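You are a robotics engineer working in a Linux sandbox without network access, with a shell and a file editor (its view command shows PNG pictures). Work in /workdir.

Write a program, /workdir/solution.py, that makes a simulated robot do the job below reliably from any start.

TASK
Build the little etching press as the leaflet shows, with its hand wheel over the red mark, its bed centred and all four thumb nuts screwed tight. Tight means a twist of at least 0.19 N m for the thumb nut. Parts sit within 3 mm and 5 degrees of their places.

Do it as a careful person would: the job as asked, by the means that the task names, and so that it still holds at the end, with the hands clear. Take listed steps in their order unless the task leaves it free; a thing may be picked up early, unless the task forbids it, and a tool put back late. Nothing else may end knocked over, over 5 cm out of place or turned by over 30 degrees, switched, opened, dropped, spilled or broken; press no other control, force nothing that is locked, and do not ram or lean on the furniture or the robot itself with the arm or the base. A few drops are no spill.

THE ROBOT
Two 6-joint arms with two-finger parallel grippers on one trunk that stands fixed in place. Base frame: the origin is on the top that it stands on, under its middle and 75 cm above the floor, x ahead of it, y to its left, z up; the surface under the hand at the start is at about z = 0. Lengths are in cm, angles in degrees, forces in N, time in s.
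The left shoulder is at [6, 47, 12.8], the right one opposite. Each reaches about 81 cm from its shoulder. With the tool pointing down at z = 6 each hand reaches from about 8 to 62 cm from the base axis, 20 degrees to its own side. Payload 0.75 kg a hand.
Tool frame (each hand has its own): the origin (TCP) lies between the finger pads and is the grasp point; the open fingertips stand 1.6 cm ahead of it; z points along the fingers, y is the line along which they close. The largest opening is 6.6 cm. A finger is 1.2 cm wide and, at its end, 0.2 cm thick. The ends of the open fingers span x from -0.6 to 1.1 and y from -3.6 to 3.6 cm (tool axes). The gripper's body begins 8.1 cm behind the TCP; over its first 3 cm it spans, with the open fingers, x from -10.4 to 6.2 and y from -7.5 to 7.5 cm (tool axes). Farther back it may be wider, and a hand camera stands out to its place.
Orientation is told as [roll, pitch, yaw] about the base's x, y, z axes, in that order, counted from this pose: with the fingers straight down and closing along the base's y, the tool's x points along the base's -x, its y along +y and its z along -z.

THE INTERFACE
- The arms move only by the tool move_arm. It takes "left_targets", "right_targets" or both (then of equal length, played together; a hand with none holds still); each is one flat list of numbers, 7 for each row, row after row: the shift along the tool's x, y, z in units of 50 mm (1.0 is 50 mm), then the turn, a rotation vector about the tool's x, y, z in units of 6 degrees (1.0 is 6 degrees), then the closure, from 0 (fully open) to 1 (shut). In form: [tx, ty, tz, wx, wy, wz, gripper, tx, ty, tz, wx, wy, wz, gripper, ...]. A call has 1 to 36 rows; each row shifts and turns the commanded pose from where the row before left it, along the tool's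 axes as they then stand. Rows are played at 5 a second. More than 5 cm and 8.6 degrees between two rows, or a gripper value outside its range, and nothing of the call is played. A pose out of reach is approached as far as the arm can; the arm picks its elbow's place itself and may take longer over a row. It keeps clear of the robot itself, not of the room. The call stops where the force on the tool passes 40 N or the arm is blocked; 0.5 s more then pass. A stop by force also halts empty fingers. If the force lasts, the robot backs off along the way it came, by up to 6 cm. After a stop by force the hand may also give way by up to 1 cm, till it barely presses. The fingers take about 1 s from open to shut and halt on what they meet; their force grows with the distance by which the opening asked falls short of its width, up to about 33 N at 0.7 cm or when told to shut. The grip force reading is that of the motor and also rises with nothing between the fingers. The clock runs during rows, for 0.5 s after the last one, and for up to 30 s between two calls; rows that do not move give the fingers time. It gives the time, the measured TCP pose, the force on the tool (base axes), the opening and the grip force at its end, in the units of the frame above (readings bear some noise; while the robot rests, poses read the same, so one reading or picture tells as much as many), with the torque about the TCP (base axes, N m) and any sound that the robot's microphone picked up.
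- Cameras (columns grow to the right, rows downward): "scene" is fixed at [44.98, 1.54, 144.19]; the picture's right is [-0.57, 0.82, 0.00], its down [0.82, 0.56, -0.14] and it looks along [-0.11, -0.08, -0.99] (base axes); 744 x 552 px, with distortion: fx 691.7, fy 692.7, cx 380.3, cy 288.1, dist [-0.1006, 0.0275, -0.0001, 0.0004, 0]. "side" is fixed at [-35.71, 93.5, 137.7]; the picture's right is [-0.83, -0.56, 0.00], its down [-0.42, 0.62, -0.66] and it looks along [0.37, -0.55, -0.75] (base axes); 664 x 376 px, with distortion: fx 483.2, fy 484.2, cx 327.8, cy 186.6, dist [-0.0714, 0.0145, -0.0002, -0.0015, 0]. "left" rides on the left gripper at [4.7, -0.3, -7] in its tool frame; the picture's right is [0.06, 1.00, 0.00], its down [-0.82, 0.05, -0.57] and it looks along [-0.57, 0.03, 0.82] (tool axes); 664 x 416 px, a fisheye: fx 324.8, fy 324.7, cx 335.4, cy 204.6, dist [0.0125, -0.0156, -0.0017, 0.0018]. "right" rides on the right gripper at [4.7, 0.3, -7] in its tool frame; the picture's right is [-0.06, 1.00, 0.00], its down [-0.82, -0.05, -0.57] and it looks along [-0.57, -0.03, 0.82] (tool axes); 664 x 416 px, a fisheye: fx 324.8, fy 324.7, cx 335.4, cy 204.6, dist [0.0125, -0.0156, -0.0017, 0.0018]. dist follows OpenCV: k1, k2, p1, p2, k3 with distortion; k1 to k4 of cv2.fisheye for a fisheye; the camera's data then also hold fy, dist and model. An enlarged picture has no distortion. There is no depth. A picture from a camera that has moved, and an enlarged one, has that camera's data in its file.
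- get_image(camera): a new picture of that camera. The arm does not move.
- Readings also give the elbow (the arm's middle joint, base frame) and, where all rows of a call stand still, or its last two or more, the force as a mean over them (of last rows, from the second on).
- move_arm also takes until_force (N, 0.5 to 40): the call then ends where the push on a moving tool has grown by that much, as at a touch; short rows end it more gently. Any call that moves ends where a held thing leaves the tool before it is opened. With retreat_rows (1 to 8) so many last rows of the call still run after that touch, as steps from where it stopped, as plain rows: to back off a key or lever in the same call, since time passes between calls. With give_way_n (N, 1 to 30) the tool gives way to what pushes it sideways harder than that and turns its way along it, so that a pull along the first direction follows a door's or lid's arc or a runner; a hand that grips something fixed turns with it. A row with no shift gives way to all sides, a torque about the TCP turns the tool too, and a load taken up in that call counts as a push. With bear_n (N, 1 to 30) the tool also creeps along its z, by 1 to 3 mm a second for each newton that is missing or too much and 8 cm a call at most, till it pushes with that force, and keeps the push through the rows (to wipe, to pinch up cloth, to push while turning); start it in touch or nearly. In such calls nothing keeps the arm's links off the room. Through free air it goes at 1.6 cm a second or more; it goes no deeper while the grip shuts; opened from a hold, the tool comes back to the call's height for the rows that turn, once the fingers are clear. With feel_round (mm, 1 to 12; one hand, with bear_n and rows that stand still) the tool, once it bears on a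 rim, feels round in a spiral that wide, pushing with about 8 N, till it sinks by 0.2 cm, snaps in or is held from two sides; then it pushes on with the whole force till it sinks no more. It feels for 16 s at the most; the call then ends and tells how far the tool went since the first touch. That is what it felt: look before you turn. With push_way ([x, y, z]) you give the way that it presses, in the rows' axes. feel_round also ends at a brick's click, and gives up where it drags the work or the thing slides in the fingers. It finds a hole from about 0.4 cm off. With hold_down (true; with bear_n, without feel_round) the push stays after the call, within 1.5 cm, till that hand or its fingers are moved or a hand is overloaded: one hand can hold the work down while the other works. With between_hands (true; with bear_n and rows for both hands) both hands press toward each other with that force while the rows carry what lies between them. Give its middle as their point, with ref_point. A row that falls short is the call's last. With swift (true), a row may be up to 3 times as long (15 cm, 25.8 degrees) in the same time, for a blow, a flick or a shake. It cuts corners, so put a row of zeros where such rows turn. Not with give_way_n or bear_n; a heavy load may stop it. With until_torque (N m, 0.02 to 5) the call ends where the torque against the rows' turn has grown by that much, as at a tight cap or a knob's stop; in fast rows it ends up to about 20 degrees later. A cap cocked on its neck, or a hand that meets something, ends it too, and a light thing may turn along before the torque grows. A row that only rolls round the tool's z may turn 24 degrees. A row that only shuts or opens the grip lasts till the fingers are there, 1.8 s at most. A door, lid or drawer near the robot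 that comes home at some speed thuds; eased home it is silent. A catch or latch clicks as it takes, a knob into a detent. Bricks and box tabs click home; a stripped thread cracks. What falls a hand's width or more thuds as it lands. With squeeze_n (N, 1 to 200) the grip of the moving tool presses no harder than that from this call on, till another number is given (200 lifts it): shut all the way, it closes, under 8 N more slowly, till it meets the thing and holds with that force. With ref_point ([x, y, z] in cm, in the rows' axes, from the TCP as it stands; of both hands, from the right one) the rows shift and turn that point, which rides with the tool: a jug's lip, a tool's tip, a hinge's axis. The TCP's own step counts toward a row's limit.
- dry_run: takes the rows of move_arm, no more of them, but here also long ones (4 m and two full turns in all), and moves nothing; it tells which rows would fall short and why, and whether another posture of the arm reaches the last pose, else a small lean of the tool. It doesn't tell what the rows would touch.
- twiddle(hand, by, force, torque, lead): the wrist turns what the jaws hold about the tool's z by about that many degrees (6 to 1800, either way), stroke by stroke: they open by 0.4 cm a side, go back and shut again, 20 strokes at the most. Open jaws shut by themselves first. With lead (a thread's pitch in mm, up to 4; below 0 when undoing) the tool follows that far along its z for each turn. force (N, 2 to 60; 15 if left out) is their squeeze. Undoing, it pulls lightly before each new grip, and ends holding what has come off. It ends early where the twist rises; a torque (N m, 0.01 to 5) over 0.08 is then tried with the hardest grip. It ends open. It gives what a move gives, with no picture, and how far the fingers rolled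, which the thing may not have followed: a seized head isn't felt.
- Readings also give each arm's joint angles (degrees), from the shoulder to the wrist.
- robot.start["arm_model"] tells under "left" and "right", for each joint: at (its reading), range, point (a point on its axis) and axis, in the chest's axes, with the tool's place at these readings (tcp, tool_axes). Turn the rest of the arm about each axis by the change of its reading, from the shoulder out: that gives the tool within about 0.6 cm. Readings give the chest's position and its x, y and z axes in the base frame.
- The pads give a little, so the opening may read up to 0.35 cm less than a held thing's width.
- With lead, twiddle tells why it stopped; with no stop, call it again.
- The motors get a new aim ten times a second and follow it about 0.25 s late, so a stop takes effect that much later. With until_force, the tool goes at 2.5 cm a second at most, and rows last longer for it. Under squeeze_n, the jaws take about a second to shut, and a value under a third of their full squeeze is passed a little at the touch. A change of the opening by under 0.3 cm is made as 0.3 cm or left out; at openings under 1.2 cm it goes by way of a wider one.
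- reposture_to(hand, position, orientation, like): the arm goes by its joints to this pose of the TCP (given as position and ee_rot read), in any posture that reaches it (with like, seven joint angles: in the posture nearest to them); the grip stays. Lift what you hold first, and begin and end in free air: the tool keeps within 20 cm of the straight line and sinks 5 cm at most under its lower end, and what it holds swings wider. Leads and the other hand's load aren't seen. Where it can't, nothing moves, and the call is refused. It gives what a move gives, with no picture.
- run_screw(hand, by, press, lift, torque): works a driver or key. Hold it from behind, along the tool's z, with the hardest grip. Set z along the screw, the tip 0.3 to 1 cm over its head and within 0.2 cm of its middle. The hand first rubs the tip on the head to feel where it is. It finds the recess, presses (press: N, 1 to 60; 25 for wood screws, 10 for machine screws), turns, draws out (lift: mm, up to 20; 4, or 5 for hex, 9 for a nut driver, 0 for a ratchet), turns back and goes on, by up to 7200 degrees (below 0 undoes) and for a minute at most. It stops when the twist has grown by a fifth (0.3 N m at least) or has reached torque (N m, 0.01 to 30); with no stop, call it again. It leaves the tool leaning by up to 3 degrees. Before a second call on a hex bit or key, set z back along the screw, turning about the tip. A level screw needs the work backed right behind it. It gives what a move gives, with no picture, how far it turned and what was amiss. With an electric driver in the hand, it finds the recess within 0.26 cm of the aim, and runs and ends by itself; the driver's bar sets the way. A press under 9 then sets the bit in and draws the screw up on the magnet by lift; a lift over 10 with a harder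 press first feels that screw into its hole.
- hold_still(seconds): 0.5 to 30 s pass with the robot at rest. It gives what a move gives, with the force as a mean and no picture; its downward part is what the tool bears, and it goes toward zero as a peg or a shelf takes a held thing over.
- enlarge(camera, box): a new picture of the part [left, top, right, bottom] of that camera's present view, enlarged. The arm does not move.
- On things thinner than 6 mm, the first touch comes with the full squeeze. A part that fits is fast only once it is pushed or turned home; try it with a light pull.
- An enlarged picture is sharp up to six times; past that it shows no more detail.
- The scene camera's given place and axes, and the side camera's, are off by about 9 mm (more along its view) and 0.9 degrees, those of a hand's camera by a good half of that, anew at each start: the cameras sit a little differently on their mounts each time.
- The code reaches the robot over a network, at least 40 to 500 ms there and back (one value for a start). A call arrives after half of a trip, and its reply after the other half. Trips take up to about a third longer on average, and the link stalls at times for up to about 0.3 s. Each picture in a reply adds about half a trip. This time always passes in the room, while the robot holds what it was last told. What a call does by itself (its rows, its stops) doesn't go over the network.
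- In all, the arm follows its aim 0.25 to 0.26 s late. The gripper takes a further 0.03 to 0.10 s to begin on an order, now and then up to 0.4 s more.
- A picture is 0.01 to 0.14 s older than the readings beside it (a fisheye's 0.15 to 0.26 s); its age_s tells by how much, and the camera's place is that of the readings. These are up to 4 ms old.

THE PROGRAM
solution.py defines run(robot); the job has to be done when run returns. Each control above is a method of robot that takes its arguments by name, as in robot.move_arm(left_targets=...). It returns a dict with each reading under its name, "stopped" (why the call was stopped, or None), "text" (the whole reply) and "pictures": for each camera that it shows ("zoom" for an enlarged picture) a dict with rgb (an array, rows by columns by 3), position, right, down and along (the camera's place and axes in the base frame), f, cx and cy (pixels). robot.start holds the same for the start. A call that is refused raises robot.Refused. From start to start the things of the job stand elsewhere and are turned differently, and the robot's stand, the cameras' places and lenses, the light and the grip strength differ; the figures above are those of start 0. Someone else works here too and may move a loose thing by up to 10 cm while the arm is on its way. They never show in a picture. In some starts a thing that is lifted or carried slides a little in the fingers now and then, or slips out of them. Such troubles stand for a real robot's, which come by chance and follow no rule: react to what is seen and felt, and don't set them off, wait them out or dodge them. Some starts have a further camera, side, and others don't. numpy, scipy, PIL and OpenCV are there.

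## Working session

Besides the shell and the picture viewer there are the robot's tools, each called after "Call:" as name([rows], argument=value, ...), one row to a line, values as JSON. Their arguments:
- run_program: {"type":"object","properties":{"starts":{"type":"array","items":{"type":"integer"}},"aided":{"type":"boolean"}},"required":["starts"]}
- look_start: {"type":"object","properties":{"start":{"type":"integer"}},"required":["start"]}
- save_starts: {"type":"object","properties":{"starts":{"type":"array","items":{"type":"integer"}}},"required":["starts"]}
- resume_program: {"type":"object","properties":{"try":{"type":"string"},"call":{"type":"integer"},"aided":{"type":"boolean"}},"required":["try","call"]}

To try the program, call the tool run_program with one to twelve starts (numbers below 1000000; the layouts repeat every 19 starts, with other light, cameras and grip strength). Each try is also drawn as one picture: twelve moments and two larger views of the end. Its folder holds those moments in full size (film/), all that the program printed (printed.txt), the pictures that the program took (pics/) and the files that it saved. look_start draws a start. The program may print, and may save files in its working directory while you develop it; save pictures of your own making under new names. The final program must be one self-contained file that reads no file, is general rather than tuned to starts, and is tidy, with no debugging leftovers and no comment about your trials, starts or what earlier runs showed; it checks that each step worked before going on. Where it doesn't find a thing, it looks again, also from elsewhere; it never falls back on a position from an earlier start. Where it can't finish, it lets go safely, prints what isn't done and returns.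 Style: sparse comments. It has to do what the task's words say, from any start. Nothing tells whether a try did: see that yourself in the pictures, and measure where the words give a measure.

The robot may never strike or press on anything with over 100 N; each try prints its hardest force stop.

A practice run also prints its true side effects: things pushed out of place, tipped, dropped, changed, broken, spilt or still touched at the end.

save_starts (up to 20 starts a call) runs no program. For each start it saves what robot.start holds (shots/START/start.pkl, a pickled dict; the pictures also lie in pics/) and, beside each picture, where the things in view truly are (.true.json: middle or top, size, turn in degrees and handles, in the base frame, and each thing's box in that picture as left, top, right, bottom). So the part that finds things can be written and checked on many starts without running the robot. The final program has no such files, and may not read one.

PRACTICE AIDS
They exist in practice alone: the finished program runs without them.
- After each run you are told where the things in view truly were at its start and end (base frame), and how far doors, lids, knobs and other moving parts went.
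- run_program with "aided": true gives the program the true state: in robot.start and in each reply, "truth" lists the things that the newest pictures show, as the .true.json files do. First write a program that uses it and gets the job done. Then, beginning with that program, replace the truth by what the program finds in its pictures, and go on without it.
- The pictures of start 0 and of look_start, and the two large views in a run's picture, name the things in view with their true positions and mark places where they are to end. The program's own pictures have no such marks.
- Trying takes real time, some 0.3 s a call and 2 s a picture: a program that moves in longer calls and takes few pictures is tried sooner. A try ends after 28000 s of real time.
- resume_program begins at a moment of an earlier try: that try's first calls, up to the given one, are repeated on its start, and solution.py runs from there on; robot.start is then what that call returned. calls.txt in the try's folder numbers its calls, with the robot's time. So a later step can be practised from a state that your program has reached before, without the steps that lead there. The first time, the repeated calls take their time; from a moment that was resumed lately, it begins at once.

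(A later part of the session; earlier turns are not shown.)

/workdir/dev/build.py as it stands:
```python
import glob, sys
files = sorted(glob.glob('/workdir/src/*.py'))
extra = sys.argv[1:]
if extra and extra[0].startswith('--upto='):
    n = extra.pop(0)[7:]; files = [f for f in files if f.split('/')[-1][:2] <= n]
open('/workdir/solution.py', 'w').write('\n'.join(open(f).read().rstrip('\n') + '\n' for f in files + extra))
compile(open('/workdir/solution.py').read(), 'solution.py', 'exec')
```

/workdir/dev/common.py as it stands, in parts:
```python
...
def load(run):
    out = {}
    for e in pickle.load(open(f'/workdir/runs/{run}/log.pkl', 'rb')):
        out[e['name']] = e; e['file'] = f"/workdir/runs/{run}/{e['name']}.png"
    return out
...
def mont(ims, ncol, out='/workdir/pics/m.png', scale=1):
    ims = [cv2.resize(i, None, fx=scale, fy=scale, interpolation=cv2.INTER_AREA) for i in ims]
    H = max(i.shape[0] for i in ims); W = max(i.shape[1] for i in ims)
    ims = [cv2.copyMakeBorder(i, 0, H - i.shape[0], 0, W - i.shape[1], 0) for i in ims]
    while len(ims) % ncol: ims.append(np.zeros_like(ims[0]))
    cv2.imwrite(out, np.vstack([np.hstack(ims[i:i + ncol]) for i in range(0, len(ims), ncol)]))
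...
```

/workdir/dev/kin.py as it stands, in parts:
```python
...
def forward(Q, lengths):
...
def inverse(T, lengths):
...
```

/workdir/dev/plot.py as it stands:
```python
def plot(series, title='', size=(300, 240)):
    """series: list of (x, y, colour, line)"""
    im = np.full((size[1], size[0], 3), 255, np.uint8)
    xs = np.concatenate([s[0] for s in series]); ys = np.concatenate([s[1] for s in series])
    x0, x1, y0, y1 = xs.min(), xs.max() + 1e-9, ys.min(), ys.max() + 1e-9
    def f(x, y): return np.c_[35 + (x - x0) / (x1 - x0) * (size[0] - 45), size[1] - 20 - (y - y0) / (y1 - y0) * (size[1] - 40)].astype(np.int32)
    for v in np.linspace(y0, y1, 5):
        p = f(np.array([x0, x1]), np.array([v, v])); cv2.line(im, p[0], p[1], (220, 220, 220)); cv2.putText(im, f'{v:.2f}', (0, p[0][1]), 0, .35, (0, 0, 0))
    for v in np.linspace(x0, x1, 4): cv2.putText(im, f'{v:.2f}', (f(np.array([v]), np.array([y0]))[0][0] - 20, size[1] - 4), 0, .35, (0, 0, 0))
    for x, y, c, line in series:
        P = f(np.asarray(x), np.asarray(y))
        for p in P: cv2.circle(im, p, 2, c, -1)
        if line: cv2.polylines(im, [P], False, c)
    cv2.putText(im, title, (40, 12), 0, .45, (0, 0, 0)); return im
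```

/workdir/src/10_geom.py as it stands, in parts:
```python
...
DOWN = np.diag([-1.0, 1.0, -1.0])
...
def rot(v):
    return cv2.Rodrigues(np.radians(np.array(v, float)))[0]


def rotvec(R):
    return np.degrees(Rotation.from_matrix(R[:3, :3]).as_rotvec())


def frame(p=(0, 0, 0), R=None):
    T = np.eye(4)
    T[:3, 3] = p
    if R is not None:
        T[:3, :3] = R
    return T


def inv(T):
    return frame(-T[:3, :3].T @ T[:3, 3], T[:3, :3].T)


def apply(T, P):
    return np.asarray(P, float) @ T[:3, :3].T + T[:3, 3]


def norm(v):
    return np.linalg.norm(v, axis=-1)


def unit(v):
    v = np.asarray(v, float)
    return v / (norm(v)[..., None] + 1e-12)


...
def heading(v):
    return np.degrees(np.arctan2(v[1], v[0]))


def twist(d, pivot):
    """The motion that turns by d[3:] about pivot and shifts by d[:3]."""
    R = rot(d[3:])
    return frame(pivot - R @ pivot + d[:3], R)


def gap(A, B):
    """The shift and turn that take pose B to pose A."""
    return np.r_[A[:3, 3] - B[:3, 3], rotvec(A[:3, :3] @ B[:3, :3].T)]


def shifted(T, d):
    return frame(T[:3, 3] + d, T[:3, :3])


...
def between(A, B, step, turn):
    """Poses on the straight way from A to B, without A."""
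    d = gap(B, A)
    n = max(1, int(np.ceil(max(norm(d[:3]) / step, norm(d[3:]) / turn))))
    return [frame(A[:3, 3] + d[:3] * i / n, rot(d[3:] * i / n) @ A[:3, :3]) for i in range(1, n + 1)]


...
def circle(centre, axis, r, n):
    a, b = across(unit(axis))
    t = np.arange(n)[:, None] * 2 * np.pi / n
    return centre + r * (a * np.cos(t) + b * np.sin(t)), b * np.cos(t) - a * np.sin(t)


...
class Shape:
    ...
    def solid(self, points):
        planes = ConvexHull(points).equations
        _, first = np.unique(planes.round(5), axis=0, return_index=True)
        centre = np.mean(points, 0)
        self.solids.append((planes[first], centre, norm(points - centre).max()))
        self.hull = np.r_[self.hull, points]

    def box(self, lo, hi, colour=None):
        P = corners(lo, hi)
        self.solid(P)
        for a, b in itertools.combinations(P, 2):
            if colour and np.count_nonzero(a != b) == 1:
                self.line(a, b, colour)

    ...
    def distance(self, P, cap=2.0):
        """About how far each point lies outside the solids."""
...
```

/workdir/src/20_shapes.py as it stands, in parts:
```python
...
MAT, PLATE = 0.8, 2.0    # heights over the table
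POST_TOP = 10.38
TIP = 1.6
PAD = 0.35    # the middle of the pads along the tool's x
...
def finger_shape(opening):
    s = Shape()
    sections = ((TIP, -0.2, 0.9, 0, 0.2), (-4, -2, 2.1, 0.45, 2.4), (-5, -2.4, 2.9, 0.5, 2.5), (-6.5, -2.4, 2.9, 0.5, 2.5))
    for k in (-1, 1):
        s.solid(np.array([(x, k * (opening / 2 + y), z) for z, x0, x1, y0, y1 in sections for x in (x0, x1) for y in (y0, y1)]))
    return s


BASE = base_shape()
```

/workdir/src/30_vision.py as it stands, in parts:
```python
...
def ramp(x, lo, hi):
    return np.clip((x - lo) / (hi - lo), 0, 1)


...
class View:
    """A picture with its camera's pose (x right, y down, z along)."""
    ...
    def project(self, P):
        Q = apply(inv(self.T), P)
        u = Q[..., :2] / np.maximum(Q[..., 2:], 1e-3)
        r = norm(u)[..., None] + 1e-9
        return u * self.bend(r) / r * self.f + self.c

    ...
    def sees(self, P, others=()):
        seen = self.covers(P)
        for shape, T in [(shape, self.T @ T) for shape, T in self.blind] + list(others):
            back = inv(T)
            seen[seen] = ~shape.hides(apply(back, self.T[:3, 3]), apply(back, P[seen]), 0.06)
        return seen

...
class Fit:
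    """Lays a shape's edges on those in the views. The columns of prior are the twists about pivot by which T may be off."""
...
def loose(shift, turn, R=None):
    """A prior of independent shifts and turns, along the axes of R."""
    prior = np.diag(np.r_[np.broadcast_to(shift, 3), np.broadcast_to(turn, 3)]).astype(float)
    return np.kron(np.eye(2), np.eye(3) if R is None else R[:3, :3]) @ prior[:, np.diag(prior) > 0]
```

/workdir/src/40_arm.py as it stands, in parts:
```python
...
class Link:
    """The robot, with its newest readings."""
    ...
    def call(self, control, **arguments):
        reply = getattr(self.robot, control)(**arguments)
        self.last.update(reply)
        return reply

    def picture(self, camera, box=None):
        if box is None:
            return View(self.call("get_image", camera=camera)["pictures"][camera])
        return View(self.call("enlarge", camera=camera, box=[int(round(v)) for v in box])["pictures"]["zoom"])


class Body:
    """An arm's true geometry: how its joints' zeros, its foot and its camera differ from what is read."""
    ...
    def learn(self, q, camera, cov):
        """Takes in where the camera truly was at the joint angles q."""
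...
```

View /workdir/pics/m.png

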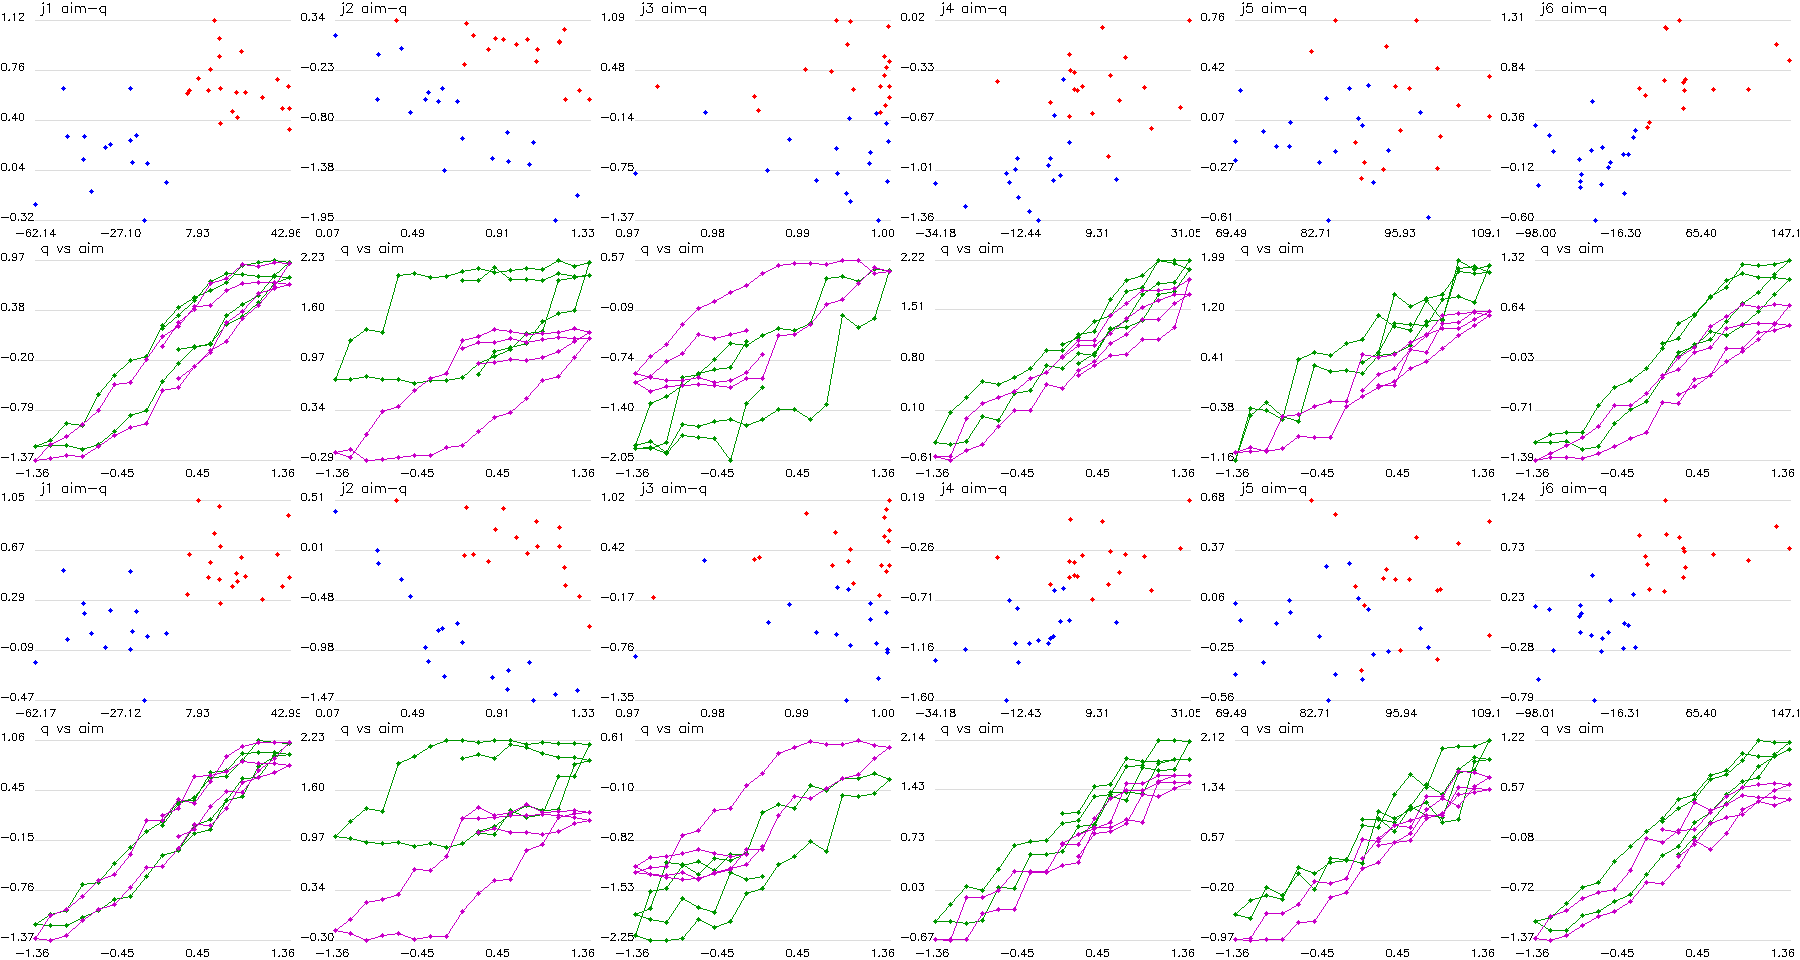

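```bash
cd /workdir; cat > dev/fr2.py <<'EOF'
exec(open('/workdir/dev/common.py').read()); exec(open('/workdir/dev/kin.py').read()); exec(open('/workdir/dev/plot.py').read())
ln=[30.59,30,19.97]; ims=[]
for r,s in enumerate((8,14)):
    h,log=pickle.load(open(f'runs/007_start{s}/fric.pkl','rb'))
    R=[(a,b,c) for a,b,c in zip(log,log[1:],log[2:]) if b['tag']=='rand']
    A=np.array([b['aim'] for a,b,c in R]); Q=np.array([b['q'] for a,b,c in R]); D=np.sign(A-np.array([a['aim'] for a,b,c in R])); big=np.abs(A-np.array([a['aim'] for a,b,c in R]))>2
    T0=forward(log[0]['aim'],ln)[0]
    def tq(Q):
        T=forward(Q,ln); az=np.radians(Q[:,0]); rad=np.c_[np.cos(az),np.sin(az),0*az]; hz=T[:,:3,2]
        c2=np.cos(np.radians(Q[:,1])); c3=np.cos(np.radians(Q[:,1]+Q[:,2])); hr=(hz*rad).sum(1); ht=np.cross(rad,hz)[:,2]
        return c2,c3,hr,ht
    c2,c3,hr,ht=tq(Q)
    def model(x):
        At=inverse(twist(x[:6],T0[:3,3])@forward(A,ln),ln)
        g=np.c_[0*c2,x[12]*c2+x[13]*c3+x[14]*hr,x[15]*c3+x[16]*hr,x[17]*ht,x[18]*hr,0*c2]
        return At-Q-g, D*(x[6:12]+np.abs(g)*x[19])
    def res(x): a,b=model(x); return ((a-b)*big).ravel()
    so=least_squares(res,np.zeros(20),loss='soft_l1',f_scale=.1); x=so.x
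    print('E',x[:6],'d',x[6:12],'g',x[12:19],'load',x[19],'rms',np.sqrt((res(x).reshape(-1,6)**2).mean(0)))
    a,b=model(x); DD=A-np.array([a['aim'] for a,b,c in R])
    for j in range(6): ims.append(plot([(DD[:,j],a[:,j],(0,0,255),0)],f'j{j+1} vs dq'))
    for k in (0,):
        st=[e for e in log if e['tag']==f'st{k}']; a=forward(np.array([e['aim'] for e in st]),ln); q=forward(np.array([e['q'] for e in st]),ln)
        ga=np.array([gap(t,a[-1]) for t in a]); gq=np.array([gap(t,a[-1]) for t in q]); n=np.arange(len(a))
        for j in range(6): ims.append(plot([(n,ga[:,j],(0,0,0),1),(n,gq[:,j],(0,0,255),1)],'xyzRPY'[j]))
mont(ims,6)
EOF
python3 dev/fr2.py
```

```text
E [ 0.04 -0.13  0.57 -0.02 -1.12 -0.04] d [0.22 0.26 0.29 0.12 0.1  0.43] g [-1.03 -0.48 -0.44 -0.63 -0.31  0.61 -0.41] load 0.47739101124958133 rms [0.16 0.18 0.28 0.15 0.21 0.21]
E [ 0.04 -0.09  0.55 -0.01 -1.01 -0.01] d [0.21 0.41 0.35 0.12 0.14 0.41] g [-1.12 -0.44 -0.3  -0.62 -0.24  0.81 -0.25] load 0.3356069438324422 rms [0.18 0.21 0.28 0.15 0.2  0.21]
```

View /workdir/pics/m.png

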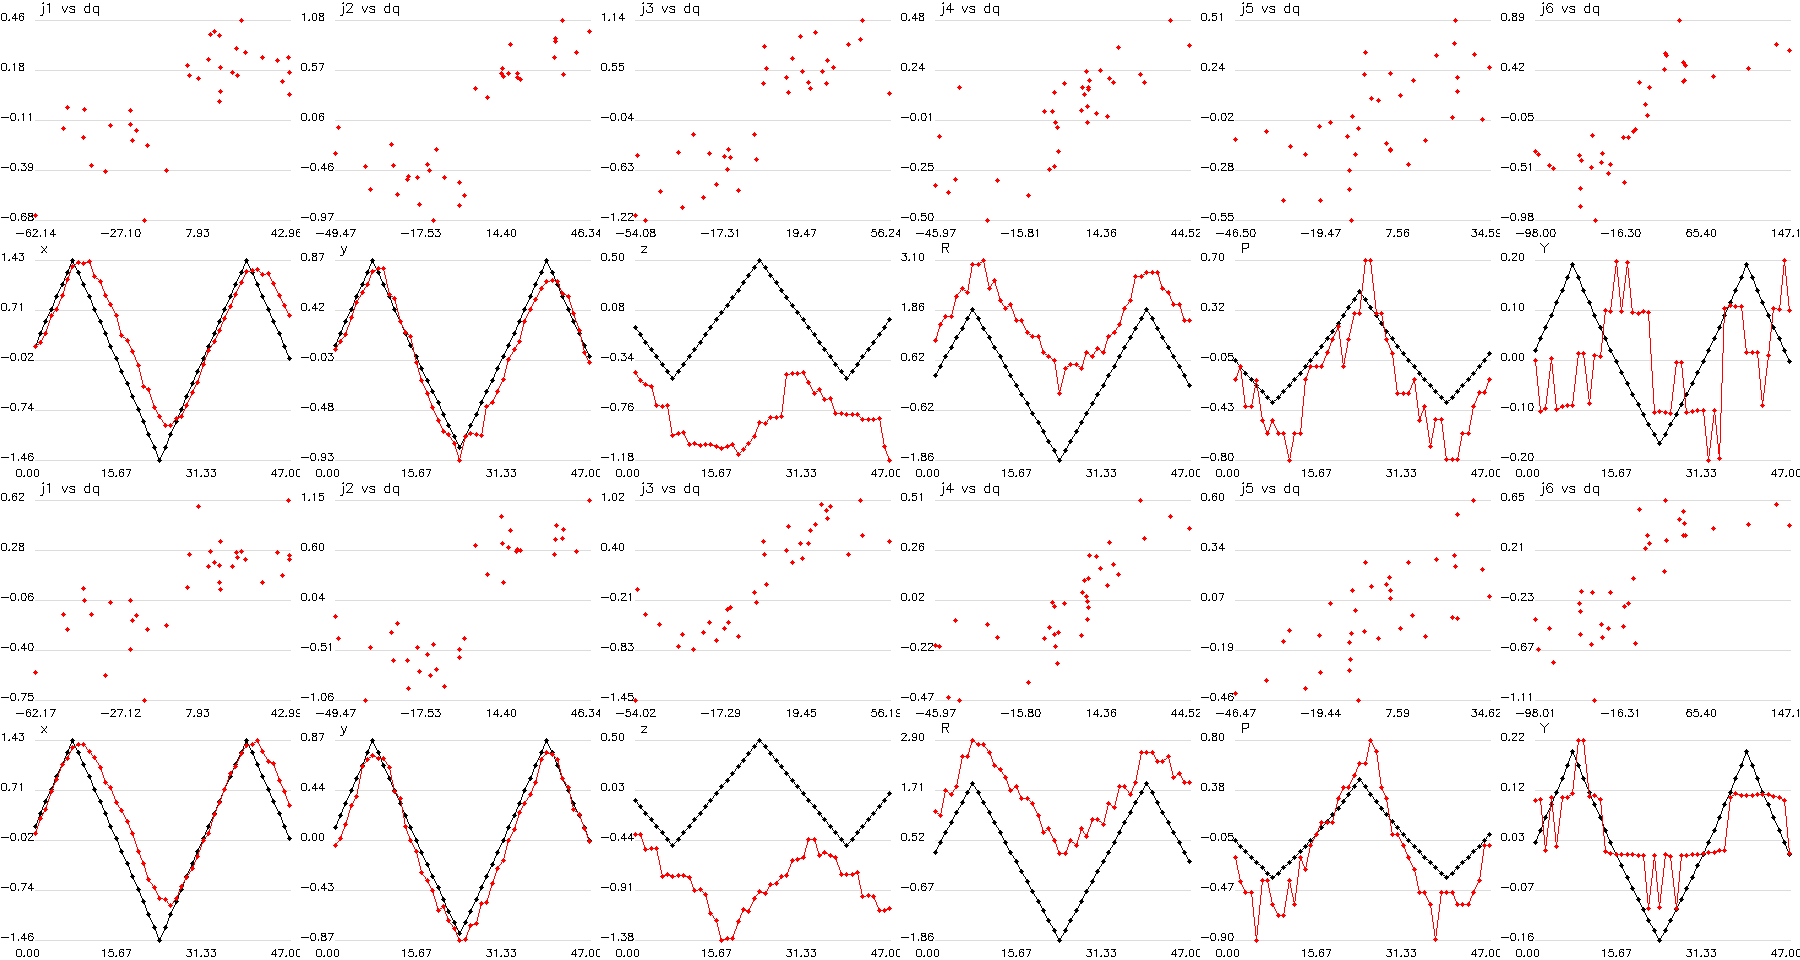

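```bash
cd /workdir; cat > dev/fr3.py <<'EOF'
exec(open('/workdir/dev/common.py').read()); exec(open('/workdir/dev/kin.py').read())
ln=[30.59,30,19.97]
for r,s in enumerate((8,14)):
    h,log=pickle.load(open(f'runs/007_start{s}/fric.pkl','rb'))
    R=[(a,b,c) for a,b,c in zip(log,log[1:],log[2:]) if b['tag']=='rand']
    A=np.array([b['aim'] for a,b,c in R]); Q=np.array([c['q'] for a,b,c in R]); DD=A-np.array([a['aim'] for a,b,c in R]); D=np.sign(DD); big=np.abs(DD)>2
    T0=forward(log[0]['aim'],ln)[0]
    T=forward(Q,ln); az=np.radians(Q[:,0]); rad=np.c_[np.cos(az),np.sin(az),0*az]; hz=T[:,:3,2]
    c2=np.cos(np.radians(Q[:,1])); c3=np.cos(np.radians(Q[:,1]+Q[:,2])); hr=(hz*rad).sum(1); ht=np.cross(rad,hz)[:,2]
    def model(x):
        At=inverse(twist(x[:6],T0[:3,3])@forward(A,ln),ln)
        g=np.c_[0*c2,x[12]*c2+x[13]*c3+x[14]*hr,x[15]*c3+x[16]*hr,x[17]*ht,x[18]*hr,0*c2]
        return At, Q+g+D*(x[6:12]+np.abs(g)*x[19])
    def res(x): a,b=model(x); return ((a-b)*big).ravel()
    so=least_squares(res,np.zeros(20),loss='soft_l1',f_scale=.1); x=so.x
    print('E',x[:6],'d',x[6:12],'g',x[12:19],'load',x[19],'rms',np.sqrt((res(x).reshape(-1,6)**2).mean(0)))
    a,b=model(x); Ta,Tb=forward(a,ln),forward(b,ln); prev=forward(A-DD*.02,ln); cur=forward(A,ln)
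    for i in range(0,36,2 if s==8 else 6):
        Rz=rot([0,0,-Q[i,0]]); g=gap(Ta[i],Tb[i]); m=gap(cur[i],prev[i])
        print(f'r{norm(T[i,:2,3]):3.0f}',(a-b)[i],'cart',Rz@g[:3],Rz@g[3:],'dir',unit(Rz@m[:3]),DD[i].round())
    if s==8:
        for e in [e for e in log if e['tag']=='st1'][8:26]: print(e['aim']-e['q'],e['F'],e['Tq'])
EOF
python3 dev/fr3.py
```

```text
E [ 0.03 -0.12  0.61 -0.1  -1.2  -0.02] d [ 0.22  0.08  0.1   0.03 -0.    0.33] g [-1.   -0.55 -0.36 -0.7  -0.34  0.42 -0.44] load 0.5776148725228105 rms [0.15 0.17 0.25 0.14 0.22 0.22]
r 24 [-0.35  0.01 -0.18 -0.14  0.15 -0.49] cart [ 0.04 -0.2   0.08] [-0.07 -0.09  0.17] dir [-0.7  -0.29 -0.65] [-17. -14.  32.   9. -11. -40.]
r 22 [-0.15  0.32 -0.39  0.09  0.04 -0.51] cart [ 0.18 -0.03  0.09] [ 0.06 -0.05  0.35] dir [-0.88  0.16 -0.46] [  5. -48.  56.   6. -16. -54.]
r 40 [-0.11  0.11 -0.27 -0.12  0.06  0.1 ] cart [ 0.08 -0.12  0.06] [-0.12 -0.09 -0.21] dir [ 0.03  1.   -0.02] [ 43.  -8.  12.   6. -20.  45.]
r 36 [ 0.11 -0.28 -0.16  0.2   0.25 -0.41] cart [-0.05  0.13  0.25] [ 0.07 -0.16  0.45] dir [ 0.89  0.43 -0.17] [ 10.   8.   2.  -3. -37.   8.]
r 36 [-0.07  0.07 -0.   -0.02 -0.06 -0.09] cart [ 0.04 -0.05 -0.05] [-0.02 -0.    0.  ] dir [ 0.96  0.17 -0.23] [  1.  36. -35.   7.   3.  46.]
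r 20 [ 0.08  0.18 -0.18  0.04  0.01  0.13] cart [0.09 0.04 0.03] [ 0.04  0.03 -0.05] dir [ 0.63 -0.77 -0.08] [-50.  19.  -9.  19.  -1. -43.]
r 30 [ 0.06  0.12 -0.23 -0.03 -0.09 -0.02] cart [0.13 0.02 0.08] [-0.04 -0.2   0.06] dir [ 0.08 -0.92 -0.4 ] [-20. -11.  22.  -2. -29. -98.]
r 15 [ 0.15  0.01 -0.12 -0.07  0.13  0.11] cart [-0.    0.01  0.06] [-0.08  0.02  0.04] dir [-1.   -0.04 -0.05] [-23. -28.  21.  15.  35.  27.]
r 40 [-0.12 -0.05  0.34 -0.15 -0.27 -0.31] cart [-0.03 -0.13 -0.13] [-0.14  0.09  0.23] dir [0.56 0.7  0.44] [ 40.  13. -29. -41.   9. -12.]
r 39 [ 0.02  0.06 -0.18 -0.17 -0.    0.14] cart [ 0.08 -0.04  0.06] [-0.17 -0.15 -0.1 ] dir [ 0.2  -0.97 -0.15] [-42.  33. -33.  -5.  24.  -3.]
r 36 [-0.06 -0.06  0.12  0.17 -0.3   0.03] cart [ 0.06  0.02 -0.01] [ 0.14 -0.18 -0.26] dir [-0.01  0.98  0.19] [ 19.  16. -13.  45.  14.  46.]
r 34 [ 0.04  0.06 -0.06  0.17 -0.17 -0.15] cart [0.09 0.08 0.01] [ 0.14 -0.17  0.18] dir [-0.15  0.99  0.08] [ 42. -15.  12.   8.  -8.   2.]
r 47 [ 0.01 -0.2   0.31  0.21 -0.31 -0.14] cart [-0.02  0.08  0.02] [ 0.2  -0.23  0.09] dir [-0.36  0.92  0.13] [  9. -12.  17.  13. -10. -34.]
r 42 [-0.01  0.04  0.04  0.14  0.03  0.07] cart [-0.02  0.04 -0.07] [ 0.16  0.1  -0.08] dir [0.38 0.06 0.92] [ 14. -22.  29. -37. -46. -25.]
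r 40 [-0.01 -0.21  0.33 -0.07 -0.28  0.16] cart [-0.05 -0.03 -0.03] [-0.07 -0.17 -0.16] dir [0.17 0.98 0.04] [ 21.  -3.   2.  -3. -10. -13.]
r 44 [ 0.09 -0.01  0.08  0.05  0.    0.06] cart [-0.01  0.08 -0.03] [0.03 0.04 0.04] dir [-0.5   0.41  0.76] [ 21.  -1.   3. -44.  24. 147.]
r 29 [-0.27 -0.41  0.39 -0.07  0.05  0.07] cart [-0.19 -0.15 -0.02] [-0.07  0.05 -0.31] dir [-0.17 -0.98  0.01] [-62. -18.  24.  38.  -3. -44.]
r 28 [ 0.22  0.01  0.22  0.02 -0.33  0.13] cart [ 0.04  0.12 -0.11] [ 0.04 -0.1   0.09] dir [-0.68  0.69 -0.24] [ 14. -38.  44.  27. -19. -33.]
[ 0.49 -0.18 -0.04 -0.64  0.14  0.73] [-1.2, 0.3, 0.2] [0.02, -0.01, 0.0]
[ 0.32 -0.3   0.07 -0.77  0.11  0.56] [0.4, -0.4, 1.3] [0.02, 0.02, 0.01]
[ 0.16 -0.45  0.22 -0.94 -0.06  0.4 ] [1.1, -0.7, 0.3] [0.04, 0.05, -0.02]
[ 0.07 -0.61  0.38 -0.93 -0.13  0.29] [1.6, 0.3, 1.1] [0.05, 0.02, -0.05]
[ 0.08 -0.81  0.56 -0.92 -0.18  0.37] [2.4, -1.1, 0.6] [0.05, 0.04, -0.06]
[-0.08 -1.01  0.77 -0.74 -0.16  0.27] [2.6, -2.0, 0.1] [-0.01, 0.01, -0.07]
[-0.02 -1.1   0.81 -0.91 -0.28  0.33] [1.6, -1.2, 0.1] [0.02, -0.04, -0.05]
[-0.07 -1.22  0.98 -0.85 -0.49  0.25] [2.7, -1.1, -0.1] [-0.01, -0.02, -0.05]
[ 0.03 -0.97  0.59 -0.79  0.07  0.32] [3.7, -1.6, 1.0] [0.03, 0.05, -0.03]
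[ 0.13 -1.07  0.75 -0.88 -0.1   0.31] [3.4, -1.7, 1.2] [0.07, 0.0, -0.04]
[-0.02 -1.1   0.79 -0.87 -0.19  0.13] [3.0, -0.6, 0.0] [0.04, 0.04, -0.06]
[ 0.11 -1.06  0.69 -0.96 -0.24  0.25] [2.8, -1.1, 1.5] [0.05, 0.04, -0.02]
[ 0.11 -1.16  0.8  -1.04 -0.37  0.24] [1.9, -0.8, 0.6] [0.03, 0.0, -0.05]
[ 0.08 -1.05  0.76 -0.99 -0.01  0.18] [3.6, -1.7, 1.0] [0.05, 0.01, 0.0]
[-0.   -0.93  0.71 -0.63 -0.16  0.11] [2.2, -1.3, 0.7] [0.02, 0.0, 0.0]
[ 0.01 -1.16  0.94 -0.8  -0.32  0.03] [3.2, -1.7, 0.9] [0.04, 0.01, -0.04]
[ 0.16 -1.03  0.79 -0.58 -0.22  0.17] [3.2, -3.7, 1.4] [0.01, -0.01, 0.0]
[ 0.3  -0.73  0.45 -0.54  0.02  0.33] [1.6, -0.1, 0.2] [-0.09, -0.01, -0.01]
E [ 0.03 -0.08  0.61 -0.05 -1.08  0.01] d [0.2  0.22 0.13 0.05 0.07 0.29] g [-1.16 -0.51 -0.24 -0.67 -0.6   0.64 -0.06] load 0.4872330028500009 rms [0.18 0.19 0.28 0.12 0.2  0.21]
r 24 [-0.44 -0.23  0.3  -0.02 -0.15 -0.72] cart [-0.08 -0.19 -0.05] [ 0.07 -0.19  0.25] dir [-0.72 -0.3  -0.63] [-17. -14.  31.   9. -10. -41.]
r 36 [ 0.07 -0.23  0.08 -0.07  0.1  -0.07] cart [-0.09  0.02  0.08] [-0.1  -0.04  0.14] dir [ 0.89  0.42 -0.17] [ 10.   8.   2.  -3. -37.   8.]
r 30 [ 0.07 -0.31  0.17  0.01 -0.02  0.03] cart [-0.11  0.04  0.06] [ 0.02 -0.15  0.04] dir [ 0.07 -0.92 -0.4 ] [-20. -11.  22.  -2. -29. -98.]
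r 39 [ 0.22  0.1  -0.12  0.03  0.22  0.23] cart [-0.01  0.16 -0.01] [ 0.02  0.17 -0.04] dir [ 0.21 -0.97 -0.16] [-42.  33. -33.  -5.  24.  -3.]
r 47 [-0.05  0.4  -0.1   0.12 -0.16 -0.06] cart [ 0.17  0.   -0.25] [ 0.12  0.14 -0.02] dir [-0.36  0.92  0.13] [  9. -12.  17.  13. -10. -34.]
r 44 [ 0.02  0.49 -0.64  0.05  0.54  0.01] cart [ 0.07  0.07 -0.06] [ 0.08  0.3  -0.27] dir [-0.5   0.41  0.77] [ 21.  -1.   3. -44.  24. 147.]
```

```bash
cd /workdir
cat >> src/20_shapes.py <<'EOF'


def hand_shape(opening):
    s = finger_shape(opening)
    for k in (-1, 1):
        s.box((-2.4, k * (opening / 2 + 0.4), -8.2), (2.6, k * (opening / 2 + 2.8), -6.2))
    s.box((-2.7, -7.5, -11.2), (2.7, 7.5, -8.1))
    s.box((2.5, -1.2, -9.5), (6.2, 1.2, -7.0))
    s.solid(np.array([(x, y, z) for x, z in ((-2.5, -9), (-7.5, -8.1), (-10.4, -10), (-9, -13.5), (-2.5, -13)) for y in (-2.5, 2.5)]))
    s.box((-3.5, -3.5, -23), (3.5, 3.5, -11))
    return s
EOF
cat >> src/40_arm.py <<'EOF'


class Stopped(Exception):
    """A move did not go through."""


class Arm:
    """One arm: its rows, the sag and friction of its joints, and its camera."""

    def __init__(self, link, name):
        self.link, self.name = link, name
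        model = link.last["arm_model"][name]
        points = np.array(model["point"])
        self.shoulder = points[1] + link.last["chest position"]
        self.side = np.sign(self.shoulder[1])
        self.lengths = norm(np.diff([points[1], points[3], points[5], model["tcp"]], axis=0))
        self.lens = View(link.last["pictures"][name])
        self.body = Body(self.shoulder, self.lengths, inv(self.reading) @ self.lens.T)
        real = [0, 1, 3, 4, 5, 6]
        self.limits = np.array(model["range"])[real].T + (self.q - np.array(model["at"])[real]) * [0, 1, 1, 0, 1, 0]
        self.closure = 0.0
        self.order = self.aim = None
        self.way, self.bias = np.zeros(6), np.zeros(6)

    def read(self, key):
        return self.link.last[f"{self.name}_{key}"]

    @property
    def reading(self):
        return frame(self.read("position"), Rotation.from_euler("xyz", self.read("ee_rot"), degrees=True).as_matrix() @ DOWN)

    @property
    def q(self):
        return inverse(shifted(self.reading, -self.shoulder), self.lengths)[0]

    @property
    def pose(self):
        return self.body.poses(self.q)[0]

    def lead(self, Q, way):
        """By how much the aim has to lead the joints, against weight and friction."""
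        Q = np.atleast_2d(Q)
        upper, fore, roll, pitch = np.radians([Q[:, 1], Q[:, 1] + Q[:, 2], Q[:, 3], Q[:, 4]])
        out = np.cos(fore) * np.cos(pitch) - np.sin(fore) * np.sin(pitch) * np.cos(roll)
        upper, fore, none = np.cos(upper), np.cos(fore), 0 * out
        sag = np.c_[none, -1.08 * upper - 0.5 * fore - 0.3 * out, -0.65 * fore - 0.3 * out,
                    0.6 * np.sin(roll) * np.sin(pitch), -0.35 * out, none]
        return sag + way * (np.array([0.21, 0.3, 0.28, 0.1, 0.1, 0.36]) + 0.42 * np.abs(sag))

    def command(self, control, **arguments):
        try:
            reply = self.link.call(control, **arguments)
        except self.link.robot.Refused as refusal:
            raise Stopped(str(refusal))
        if reply["stopped"] or any("out of reach" in key for key in reply):
            self.order = None
            raise Stopped(reply["stopped"] or "out of reach")
        return reply

    def anchor(self):
        """Gives the arm a known commanded pose where it stands."""
        self.way, self.bias = np.zeros(6), np.zeros(6)
        self.aim = self.q + self.lead(self.q, 0)[0]
        order = shifted(forward(self.aim, self.lengths)[0], self.shoulder)
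        angles = Rotation.from_matrix(order[:3, :3] @ DOWN).as_euler("xyz", degrees=True)
        self.command("reposture_to", hand=self.name, position=order[:3, 3].tolist(), orientation=angles.tolist(),
                     like=list(self.read("joint angles")))
        self.order = order

    def play(self, aims, **options):
        rows = []
        for T in frame(self.shoulder) @ forward(aims, self.lengths):
            for pose in between(self.order, T, 4.9, 8.4):
                step = inv(self.order) @ pose
                rows += [*step[:3, 3] / 5, *rotvec(step) / 6, self.closure]
                self.order = pose
        self.aim = np.atleast_2d(aims)[-1]
        for i in range(0, len(rows), 7 * 36):
            self.command("move_arm", **{f"{self.name}_targets": [float(v) for v in rows[i:i + 7 * 36]]}, **options)

    def follow(self, Q, speed=3.5, rest=0):
        """Goes along a path of joint angles, at up to speed cm a row."""
        if self.order is None:
            self.anchor()
        Q = np.r_[[self.q], np.atleast_2d(Q)]
        if not np.isfinite(Q).all():
            raise Stopped("out of reach")
        T = forward(Q, self.lengths)
        turn = Rotation.from_matrix(T[1:, :3, :3] @ T[:-1, :3, :3].transpose(0, 2, 1)).magnitude()
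        rows = np.r_[0, np.cumsum(np.maximum(norm(np.diff(T[:, :3, 3], axis=0)) / speed, np.degrees(turn) / 7) + 1e-6)]
        pace = np.r_[0.5, np.ones(int(rows[-1])), 0.4] if rows[-1] > 1 else np.ones(1)
        at = np.r_[0, np.cumsum(pace)] / pace.sum() * rows[-1]
        Q = np.column_stack([np.interp(at, rows, joint) for joint in Q.T])
        aims, mark = [], Q[0]
        for q in Q[1:]:
            moved = np.abs(q - mark) > [0.03, 0.04, 0.05, 0.1, 0.1, 0.15]
            self.way, mark = np.where(moved, np.sign(q - mark), self.way), np.where(moved, q, mark)
            aims.append(q + self.lead(q, self.way)[0] + self.bias)
        self.play(aims + aims[-1:] * rest)

    def trim(self):
        """In free air: takes up what the readings show of the lead that is needed."""
        if self.order is not None:
            self.bias = np.clip(self.aim - self.q - self.lead(self.q, self.way)[0], -2, 2)

    def glide(self, T, speed=2.0, rest=0):
        self.follow(self.body.joints(between(self.pose, T, 0.5, 2)), speed, rest)

    def settle(self, T, within=0.06, tries=6):
        """Brings the tool to T in free air."""
        for _ in range(tries):
            miss = gap(T, self.pose)
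            if norm(miss[:3] * [1, 1, 0.4]) < within and norm(miss[3:]) < 8 * within:
                return True
            self.trim()
            self.glide(T)
        return False

    def grip(self, opening, **options):
        if self.order is None:
            self.anchor()
        self.closure = float(np.clip(1 - opening / OPEN, 0, 1))
        self.play([self.aim], **options)
        return self.read("grip_width")

    def mount(self, view, q):
        tool = self.body.poses(q)[0]
        view.T = tool @ self.body.camera
        view.blind = [(finger_shape(self.read("grip_width")), inv(self.body.camera))]
        return view

    def look(self, box=None):
        view = self.link.picture(self.name, box)
        view.q, view.arm = self.q, self
        return self.mount(view, self.q)
EOF
sed -i 's/^TIP = 1.6$/TIP, OPEN = 1.6, 6.6/' src/20_shapes.py
cat > src/50_plan.py <<'EOF'

# ---------------------------------------------------------------- free space

CRUISE = 14.5    # the hand and its load travel above this height


class Space:
    """What the arms have to keep clear of."""

    def __init__(self, arms, points, outer, far):
        self.outer, self.far = outer, far
        rings = [circle(np.r_[centre[:2], z], Z, r, 40)[0] for centre, r, heights in
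                 [(np.zeros(2), 5, range(0, 40, 2))] + [(arm.shoulder, 10.5, (0.5,)) for arm in arms]
                 + [(arm.shoulder, 7.8, range(2, 18, 2)) for arm in arms] for z in heights]
        self.points = np.concatenate([points] + rings).astype(np.float32)

    def room(self, arm, Q):
        """How much room the joint limits and the elbow leave, in degrees or cm; below 0 where there is none."""
        Q = np.atleast_2d(Q)
        lo, hi = np.maximum(arm.limits[0] + 3, [-180, -180, 17, -110, 18, -180]), np.minimum(arm.limits[1] - 3, [180, 180, 155, 110, 180, 180])
        waist, shoulder = np.radians(Q[:, :2].T)
        elbow = arm.side * (arm.shoulder[1] + arm.lengths[0] * np.cos(shoulder) * np.sin(waist))
        elbow = np.where(np.cos(shoulder) < 0, self.outer - 7.5 - elbow, 9)
        return np.nan_to_num(np.minimum(np.minimum(Q - lo, hi - Q).min(1) / 3, elbow), nan=-9)

    def clearance(self, shape, poses, floor=0.0, cap=1.5):
        """How far a shape at each of the poses stays from everything."""
        poses = np.reshape(poses, (-1, 4, 4))
        hull = shape.hull @ poses[:, :3, :3].transpose(0, 2, 1) + poses[:, None, :3, 3]
        slope = (self.far + 0.7 * hull[..., 2] - hull[..., 0]) * 0.8
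        clear = np.minimum(np.minimum(hull[..., 2] - floor, slope), self.outer - np.abs(hull[..., 1])).min(1).clip(max=cap)
        for i, T in enumerate(poses):
            if clear[i] > 0:
                near = self.points[((self.points > hull[i].min(0) - cap) & (self.points < hull[i].max(0) + cap)).all(1)]
                if len(near):
                    clear[i] = min(clear[i], shape.distance(apply(inv(T), near), cap).min())
        return clear

    def route(self, arm, shape, goal):
        """A path of joint angles to goal that goes up and over everything, or None."""
        a, b, _ = arm.lengths

        def polar(q):
            upper, fore = np.radians([q[1], q[1] + q[2]])
            return np.r_[q[0], a * np.cos(upper) + b * np.cos(fore), -a * np.sin(upper) - b * np.sin(fore), q[3], q[1] + q[2] + q[4], q[5]]

        def joints(P):
            elbow = np.arccos(np.clip((P[:, 1] ** 2 + P[:, 2] ** 2 - a * a - b * b) / (2 * a * b), -1, 1))
            shoulder = np.degrees(-np.arctan2(P[:, 2], P[:, 1]) - np.arctan2(b * np.sin(elbow), a + b * np.cos(elbow)))
            return np.c_[P[:, 0], shoulder, np.degrees(elbow), P[:, 3], P[:, 4] - shoulder - np.degrees(elbow), P[:, 5]]

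        def lowest(P):
            T = arm.body.poses(joints(P))
            return (T[:, 2, :3] @ shape.hull.T).min(1) + T[:, 2, 3]

        def raised(p, by):
            h = p[2] + max(by, 0)
            p = np.r_[p[0], np.clip(p[1], 29, np.sqrt((a + b - 1.2) ** 2 - h * h)), h, p[3:]]
            p[4] -= max(0, joints(p[None])[0, 4] - arm.limits[1, 4] + 6)
            return p

        first, last = polar(arm.q), polar(goal)
        paths = [[first, last]] if norm(arm.body.poses(goal)[0, :3, 3] - arm.pose[:3, 3]) < 8 or lowest(np.linspace(first, last, 9)).min() > CRUISE else []
        for extra, direct in itertools.product((0, 2, 5, 9), (0, 0.5)):
            ends = [raised(p, CRUISE + extra - lowest(p[None])[0]) for p in (first, last)]
            bends = [np.r_[p[:2], p[2] + direct * (end[2] - p[2]), p[3:]] for p, end in zip((first, last), ends)]
            paths.append([first, bends[0], *ends, bends[1], last])
        start, end = np.minimum(self.clearance(shape, arm.body.poses([arm.q, goal])), 1.0)
        for points in paths:
            P = np.concatenate([np.linspace(p, n, 3 + int(norm((n - p) * [0.6, 0.8, 0.8, 0.3, 0.3, 0.15])))[1:] for p, n in zip(points, points[1:])])
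            Q = joints(P)
            if self.room(arm, Q).min() > min(-0.5, self.room(arm, arm.q)[0] - 0.5):
                if self.clearance(shape, arm.body.poses(Q)).min() >= min(start, end) - 0.15:
                    return Q
        return None
EOF
cat > dev/p_cal.py <<'EOF'
import pickle, time
np.set_printoptions(precision=2, suppress=True, linewidth=200)
LOG = []
def save(name, v, **k):
    cv2.imwrite(name + '.png', v.rgb[..., ::-1])
    LOG.append(dict(name=name, T=v.T.copy(), f=v.f, c=v.c, dist=v.dist, fisheye=v.fisheye, q=getattr(v, 'q', None), arm=getattr(getattr(v, 'arm', None), 'name', None), **k))
def run(robot):
    link = Link(robot); arms = [Arm(link, n) for n in ('left', 'right')]
    low = [t for t in robot.start['truth'] if t['name'] == 'top press roller'][0]['centre']
    B = frame((low[0] - 6.6, low[1] + 30.3, PLATE))
    space = Space(arms, apply(B, BASE.edges[:, :3]), 59.5, 50)
    hand = hand_shape(OPEN)
    def travel(arm, T):
        Q = space.route(arm, hand, arm.body.joints(T)[0])
        if Q is None: print('no route', T[:3, 3]); return False
        arm.bias[:] = 0; arm.follow(Q); return True
    def park(arm): travel(arm, frame((33, 44 * arm.side, 25), DOWN))
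    for arm in arms:
        q0 = arm.q; arm.anchor(); print('anchor', arm.q - q0, arm.aim - arm.q, link.last['clock']); park(arm)
    v = link.picture('scene'); save('scene', v)
    for i, c in enumerate(((20, -40), (20, 0), (30, 25), (40, -25))):
        u = v.project(np.array([*c, 0.])); u = np.clip(u, [124, 92], [620, 460]); save(f'scene{i}', link.picture('scene', [u[0] - 124, u[1] - 92, u[0] + 124, u[1] + 92]))
    xs, ys = np.meshgrid(np.arange(0, 54, 2.), np.arange(-59, 56, 2.)); cells = np.c_[xs.ravel(), ys.ravel(), 0 * xs.ravel() + 1]
    cells = cells[np.min([norm(cells[:, :2] - a.shoulder[:2]) for a in arms], 0) > 11]; cells = cells[(norm(cells[:, :2]) > 5) & ((cells[:, 0] > 10) | (np.abs(cells[:, 1]) < 45))]
    seen = np.zeros(len(cells))
    def quality(v): 
        d = cells - v.T[:3, 3]; return v.sees(cells) * ramp(-d[:, 2] / norm(d) ** 2, 1 / 60, 1 / 42)
    for arm in arms:
        az = heading(B[:3, 3] - arm.shoulder); views = []
        for i, (spin, out, side) in enumerate(((0, 5, 0), (70, 30, 0), (140, 15, 25), (60, 10, -25), (-60, 35, 15), (-130, 10, -20), (-50, 10, 28))):
            for lean in range(0, 40, 5):
                R = rot([0, 0, az]) @ rot([side, -out - lean, 0]) @ rot([0, 0, spin]) @ DOWN
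                T = frame(B[:3, 3] + 3 * Z - R @ (arm.body.camera[:3, 3] + 24 * np.array([-0.33, 0, 0.94])), R)
                T[2, 3] = max(T[2, 3], 17.5)
                if space.room(arm, arm.body.joints(T))[0] > 0 and space.clearance(hand, T)[0] > 1: break
            else: print('skip', i); continue
            if not travel(arm, T): continue
            miss = gap(T, arm.pose); v = arm.look(); t0 = time.process_time()
            for k in range(4):
                f = Fit([v], BASE, B, loose(0.7, 3.0) if i < 3 else loose(.3, 1), v.T[:3, 3])
                if f.score > 0.55: break
            f = Fit([v], BASE, f.T, loose(0.5, 2.0), v.T[:3, 3], search=False)
            cam = B @ inv(f.T) @ v.T; e = gap(cam, v.T)
            r = arm.body.learn(v.q, cam, f.cov) if f.score > 0.5 else None
            print(arm.name, i, lean, 'miss', miss, f'score {f.score:.2f} n {f.count}', 'pred', e, r, f'{time.process_time() - t0:.1f}s'); views.append(v)
        print(arm.name, 'x', arm.body.x, 'sd', np.sqrt(np.diag(arm.body.doubt)))
        for i, v in enumerate(views): arm.mount(v, v.q); save(f'{arm.name}_cal{i}', v, mount=arm.body.camera); seen = np.maximum(seen, quality(v))
        cands = []
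        for r, a, spin, out in itertools.product((26, 34, 42), range(-20, 101, 15), (0, 90, 180, 270), (-25, 0)):
            R = rot([0, 0, -a * arm.side]) @ rot([0, -out, 0]) @ rot([0, 0, spin]) @ DOWN
            T = frame(np.r_[arm.shoulder[:2], 24] + rot([0, 0, -a * arm.side]) @ (r * X), R); q = arm.body.joints(T)[0]
            if space.room(arm, q)[0] > 0 and space.clearance(hand, T)[0] > 1: cands.append((T, quality(arm.mount(arm.lens, q))))
        mine = cells[:, 1] * arm.side > -8; plan = []; s = seen.copy()
        for i in range(9):
            gain = [np.sum(np.maximum(qq - s, 0) * mine) for _, qq in cands]; k = int(np.argmax(gain))
            if gain[k] < 3: break
            plan.append(cands[k][0]); s = np.maximum(s, cands[k][1])
        print('survey', len(cands), len(plan), 'unseen', np.sum((s < .5) & mine), link.last['clock'])
        for i in range(len(plan)):
            T = plan.pop(int(np.argmin([norm((arm.body.joints(t)[0] - arm.q) * [2, 1, 1, 1, 1, 1]) for t in plan])))
            if travel(arm, T): v = arm.look(); save(f'{arm.name}_sur{i}', v, mount=arm.body.camera); seen = np.maximum(seen, quality(v))
        print('surveyed', link.last['clock'])
        for k, p in enumerate(((-3, 5 * arm.side, 15), (3, -5 * arm.side * 0, 15), (0, 5 * arm.side, 15))):
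            T = frame(apply(B, p) + Z, rot([0, 0, 90 * k * -arm.side]) @ DOWN)
            if not space.room(arm, arm.body.joints(T))[0] > 0: continue
            travel(arm, T); errs = [gap(T, arm.pose)]
            for j in range(5): arm.trim(); arm.glide(T); errs.append(gap(T, arm.pose))
            for j in range(4): T = shifted(T, -0.5 * Z); arm.trim(); arm.glide(T); errs.append(gap(T, arm.pose))
            LOG.append(dict(name=f'{arm.name}_pos{k}', errs=np.array(errs), bias=arm.bias.copy()))
        park(arm)
    L, R = arms
    for i, spin in enumerate((0, 90, 180, 45)):
        travel(L, frame((24, 16, 19), rot([0, 0, spin - 120]) @ DOWN))
        if i == 0: travel(R, frame((24, -10, 27), rot([0, 0, 90]) @ rot([0, -72, 0]) @ DOWN))
        if i == 3: L.grip(1.8)
        u = R.mount(R.lens, R.q).project(apply(L.pose, (0, 0, -8))); u = np.clip(u, 110, [550, 300])
        save(f'side{i}', R.look([u[0] - 110, u[1] - 110, u[0] + 110, u[1] + 110]), tool=L.pose, w=L.read('grip_width'))
    pickle.dump(dict(log=LOG, B=B, truth=robot.start['truth']), open('log.pkl', 'wb'))
    print('.' * 2000)
EOF
python3 dev/build.py dev/p_cal.py
```

```text
(no output)
```

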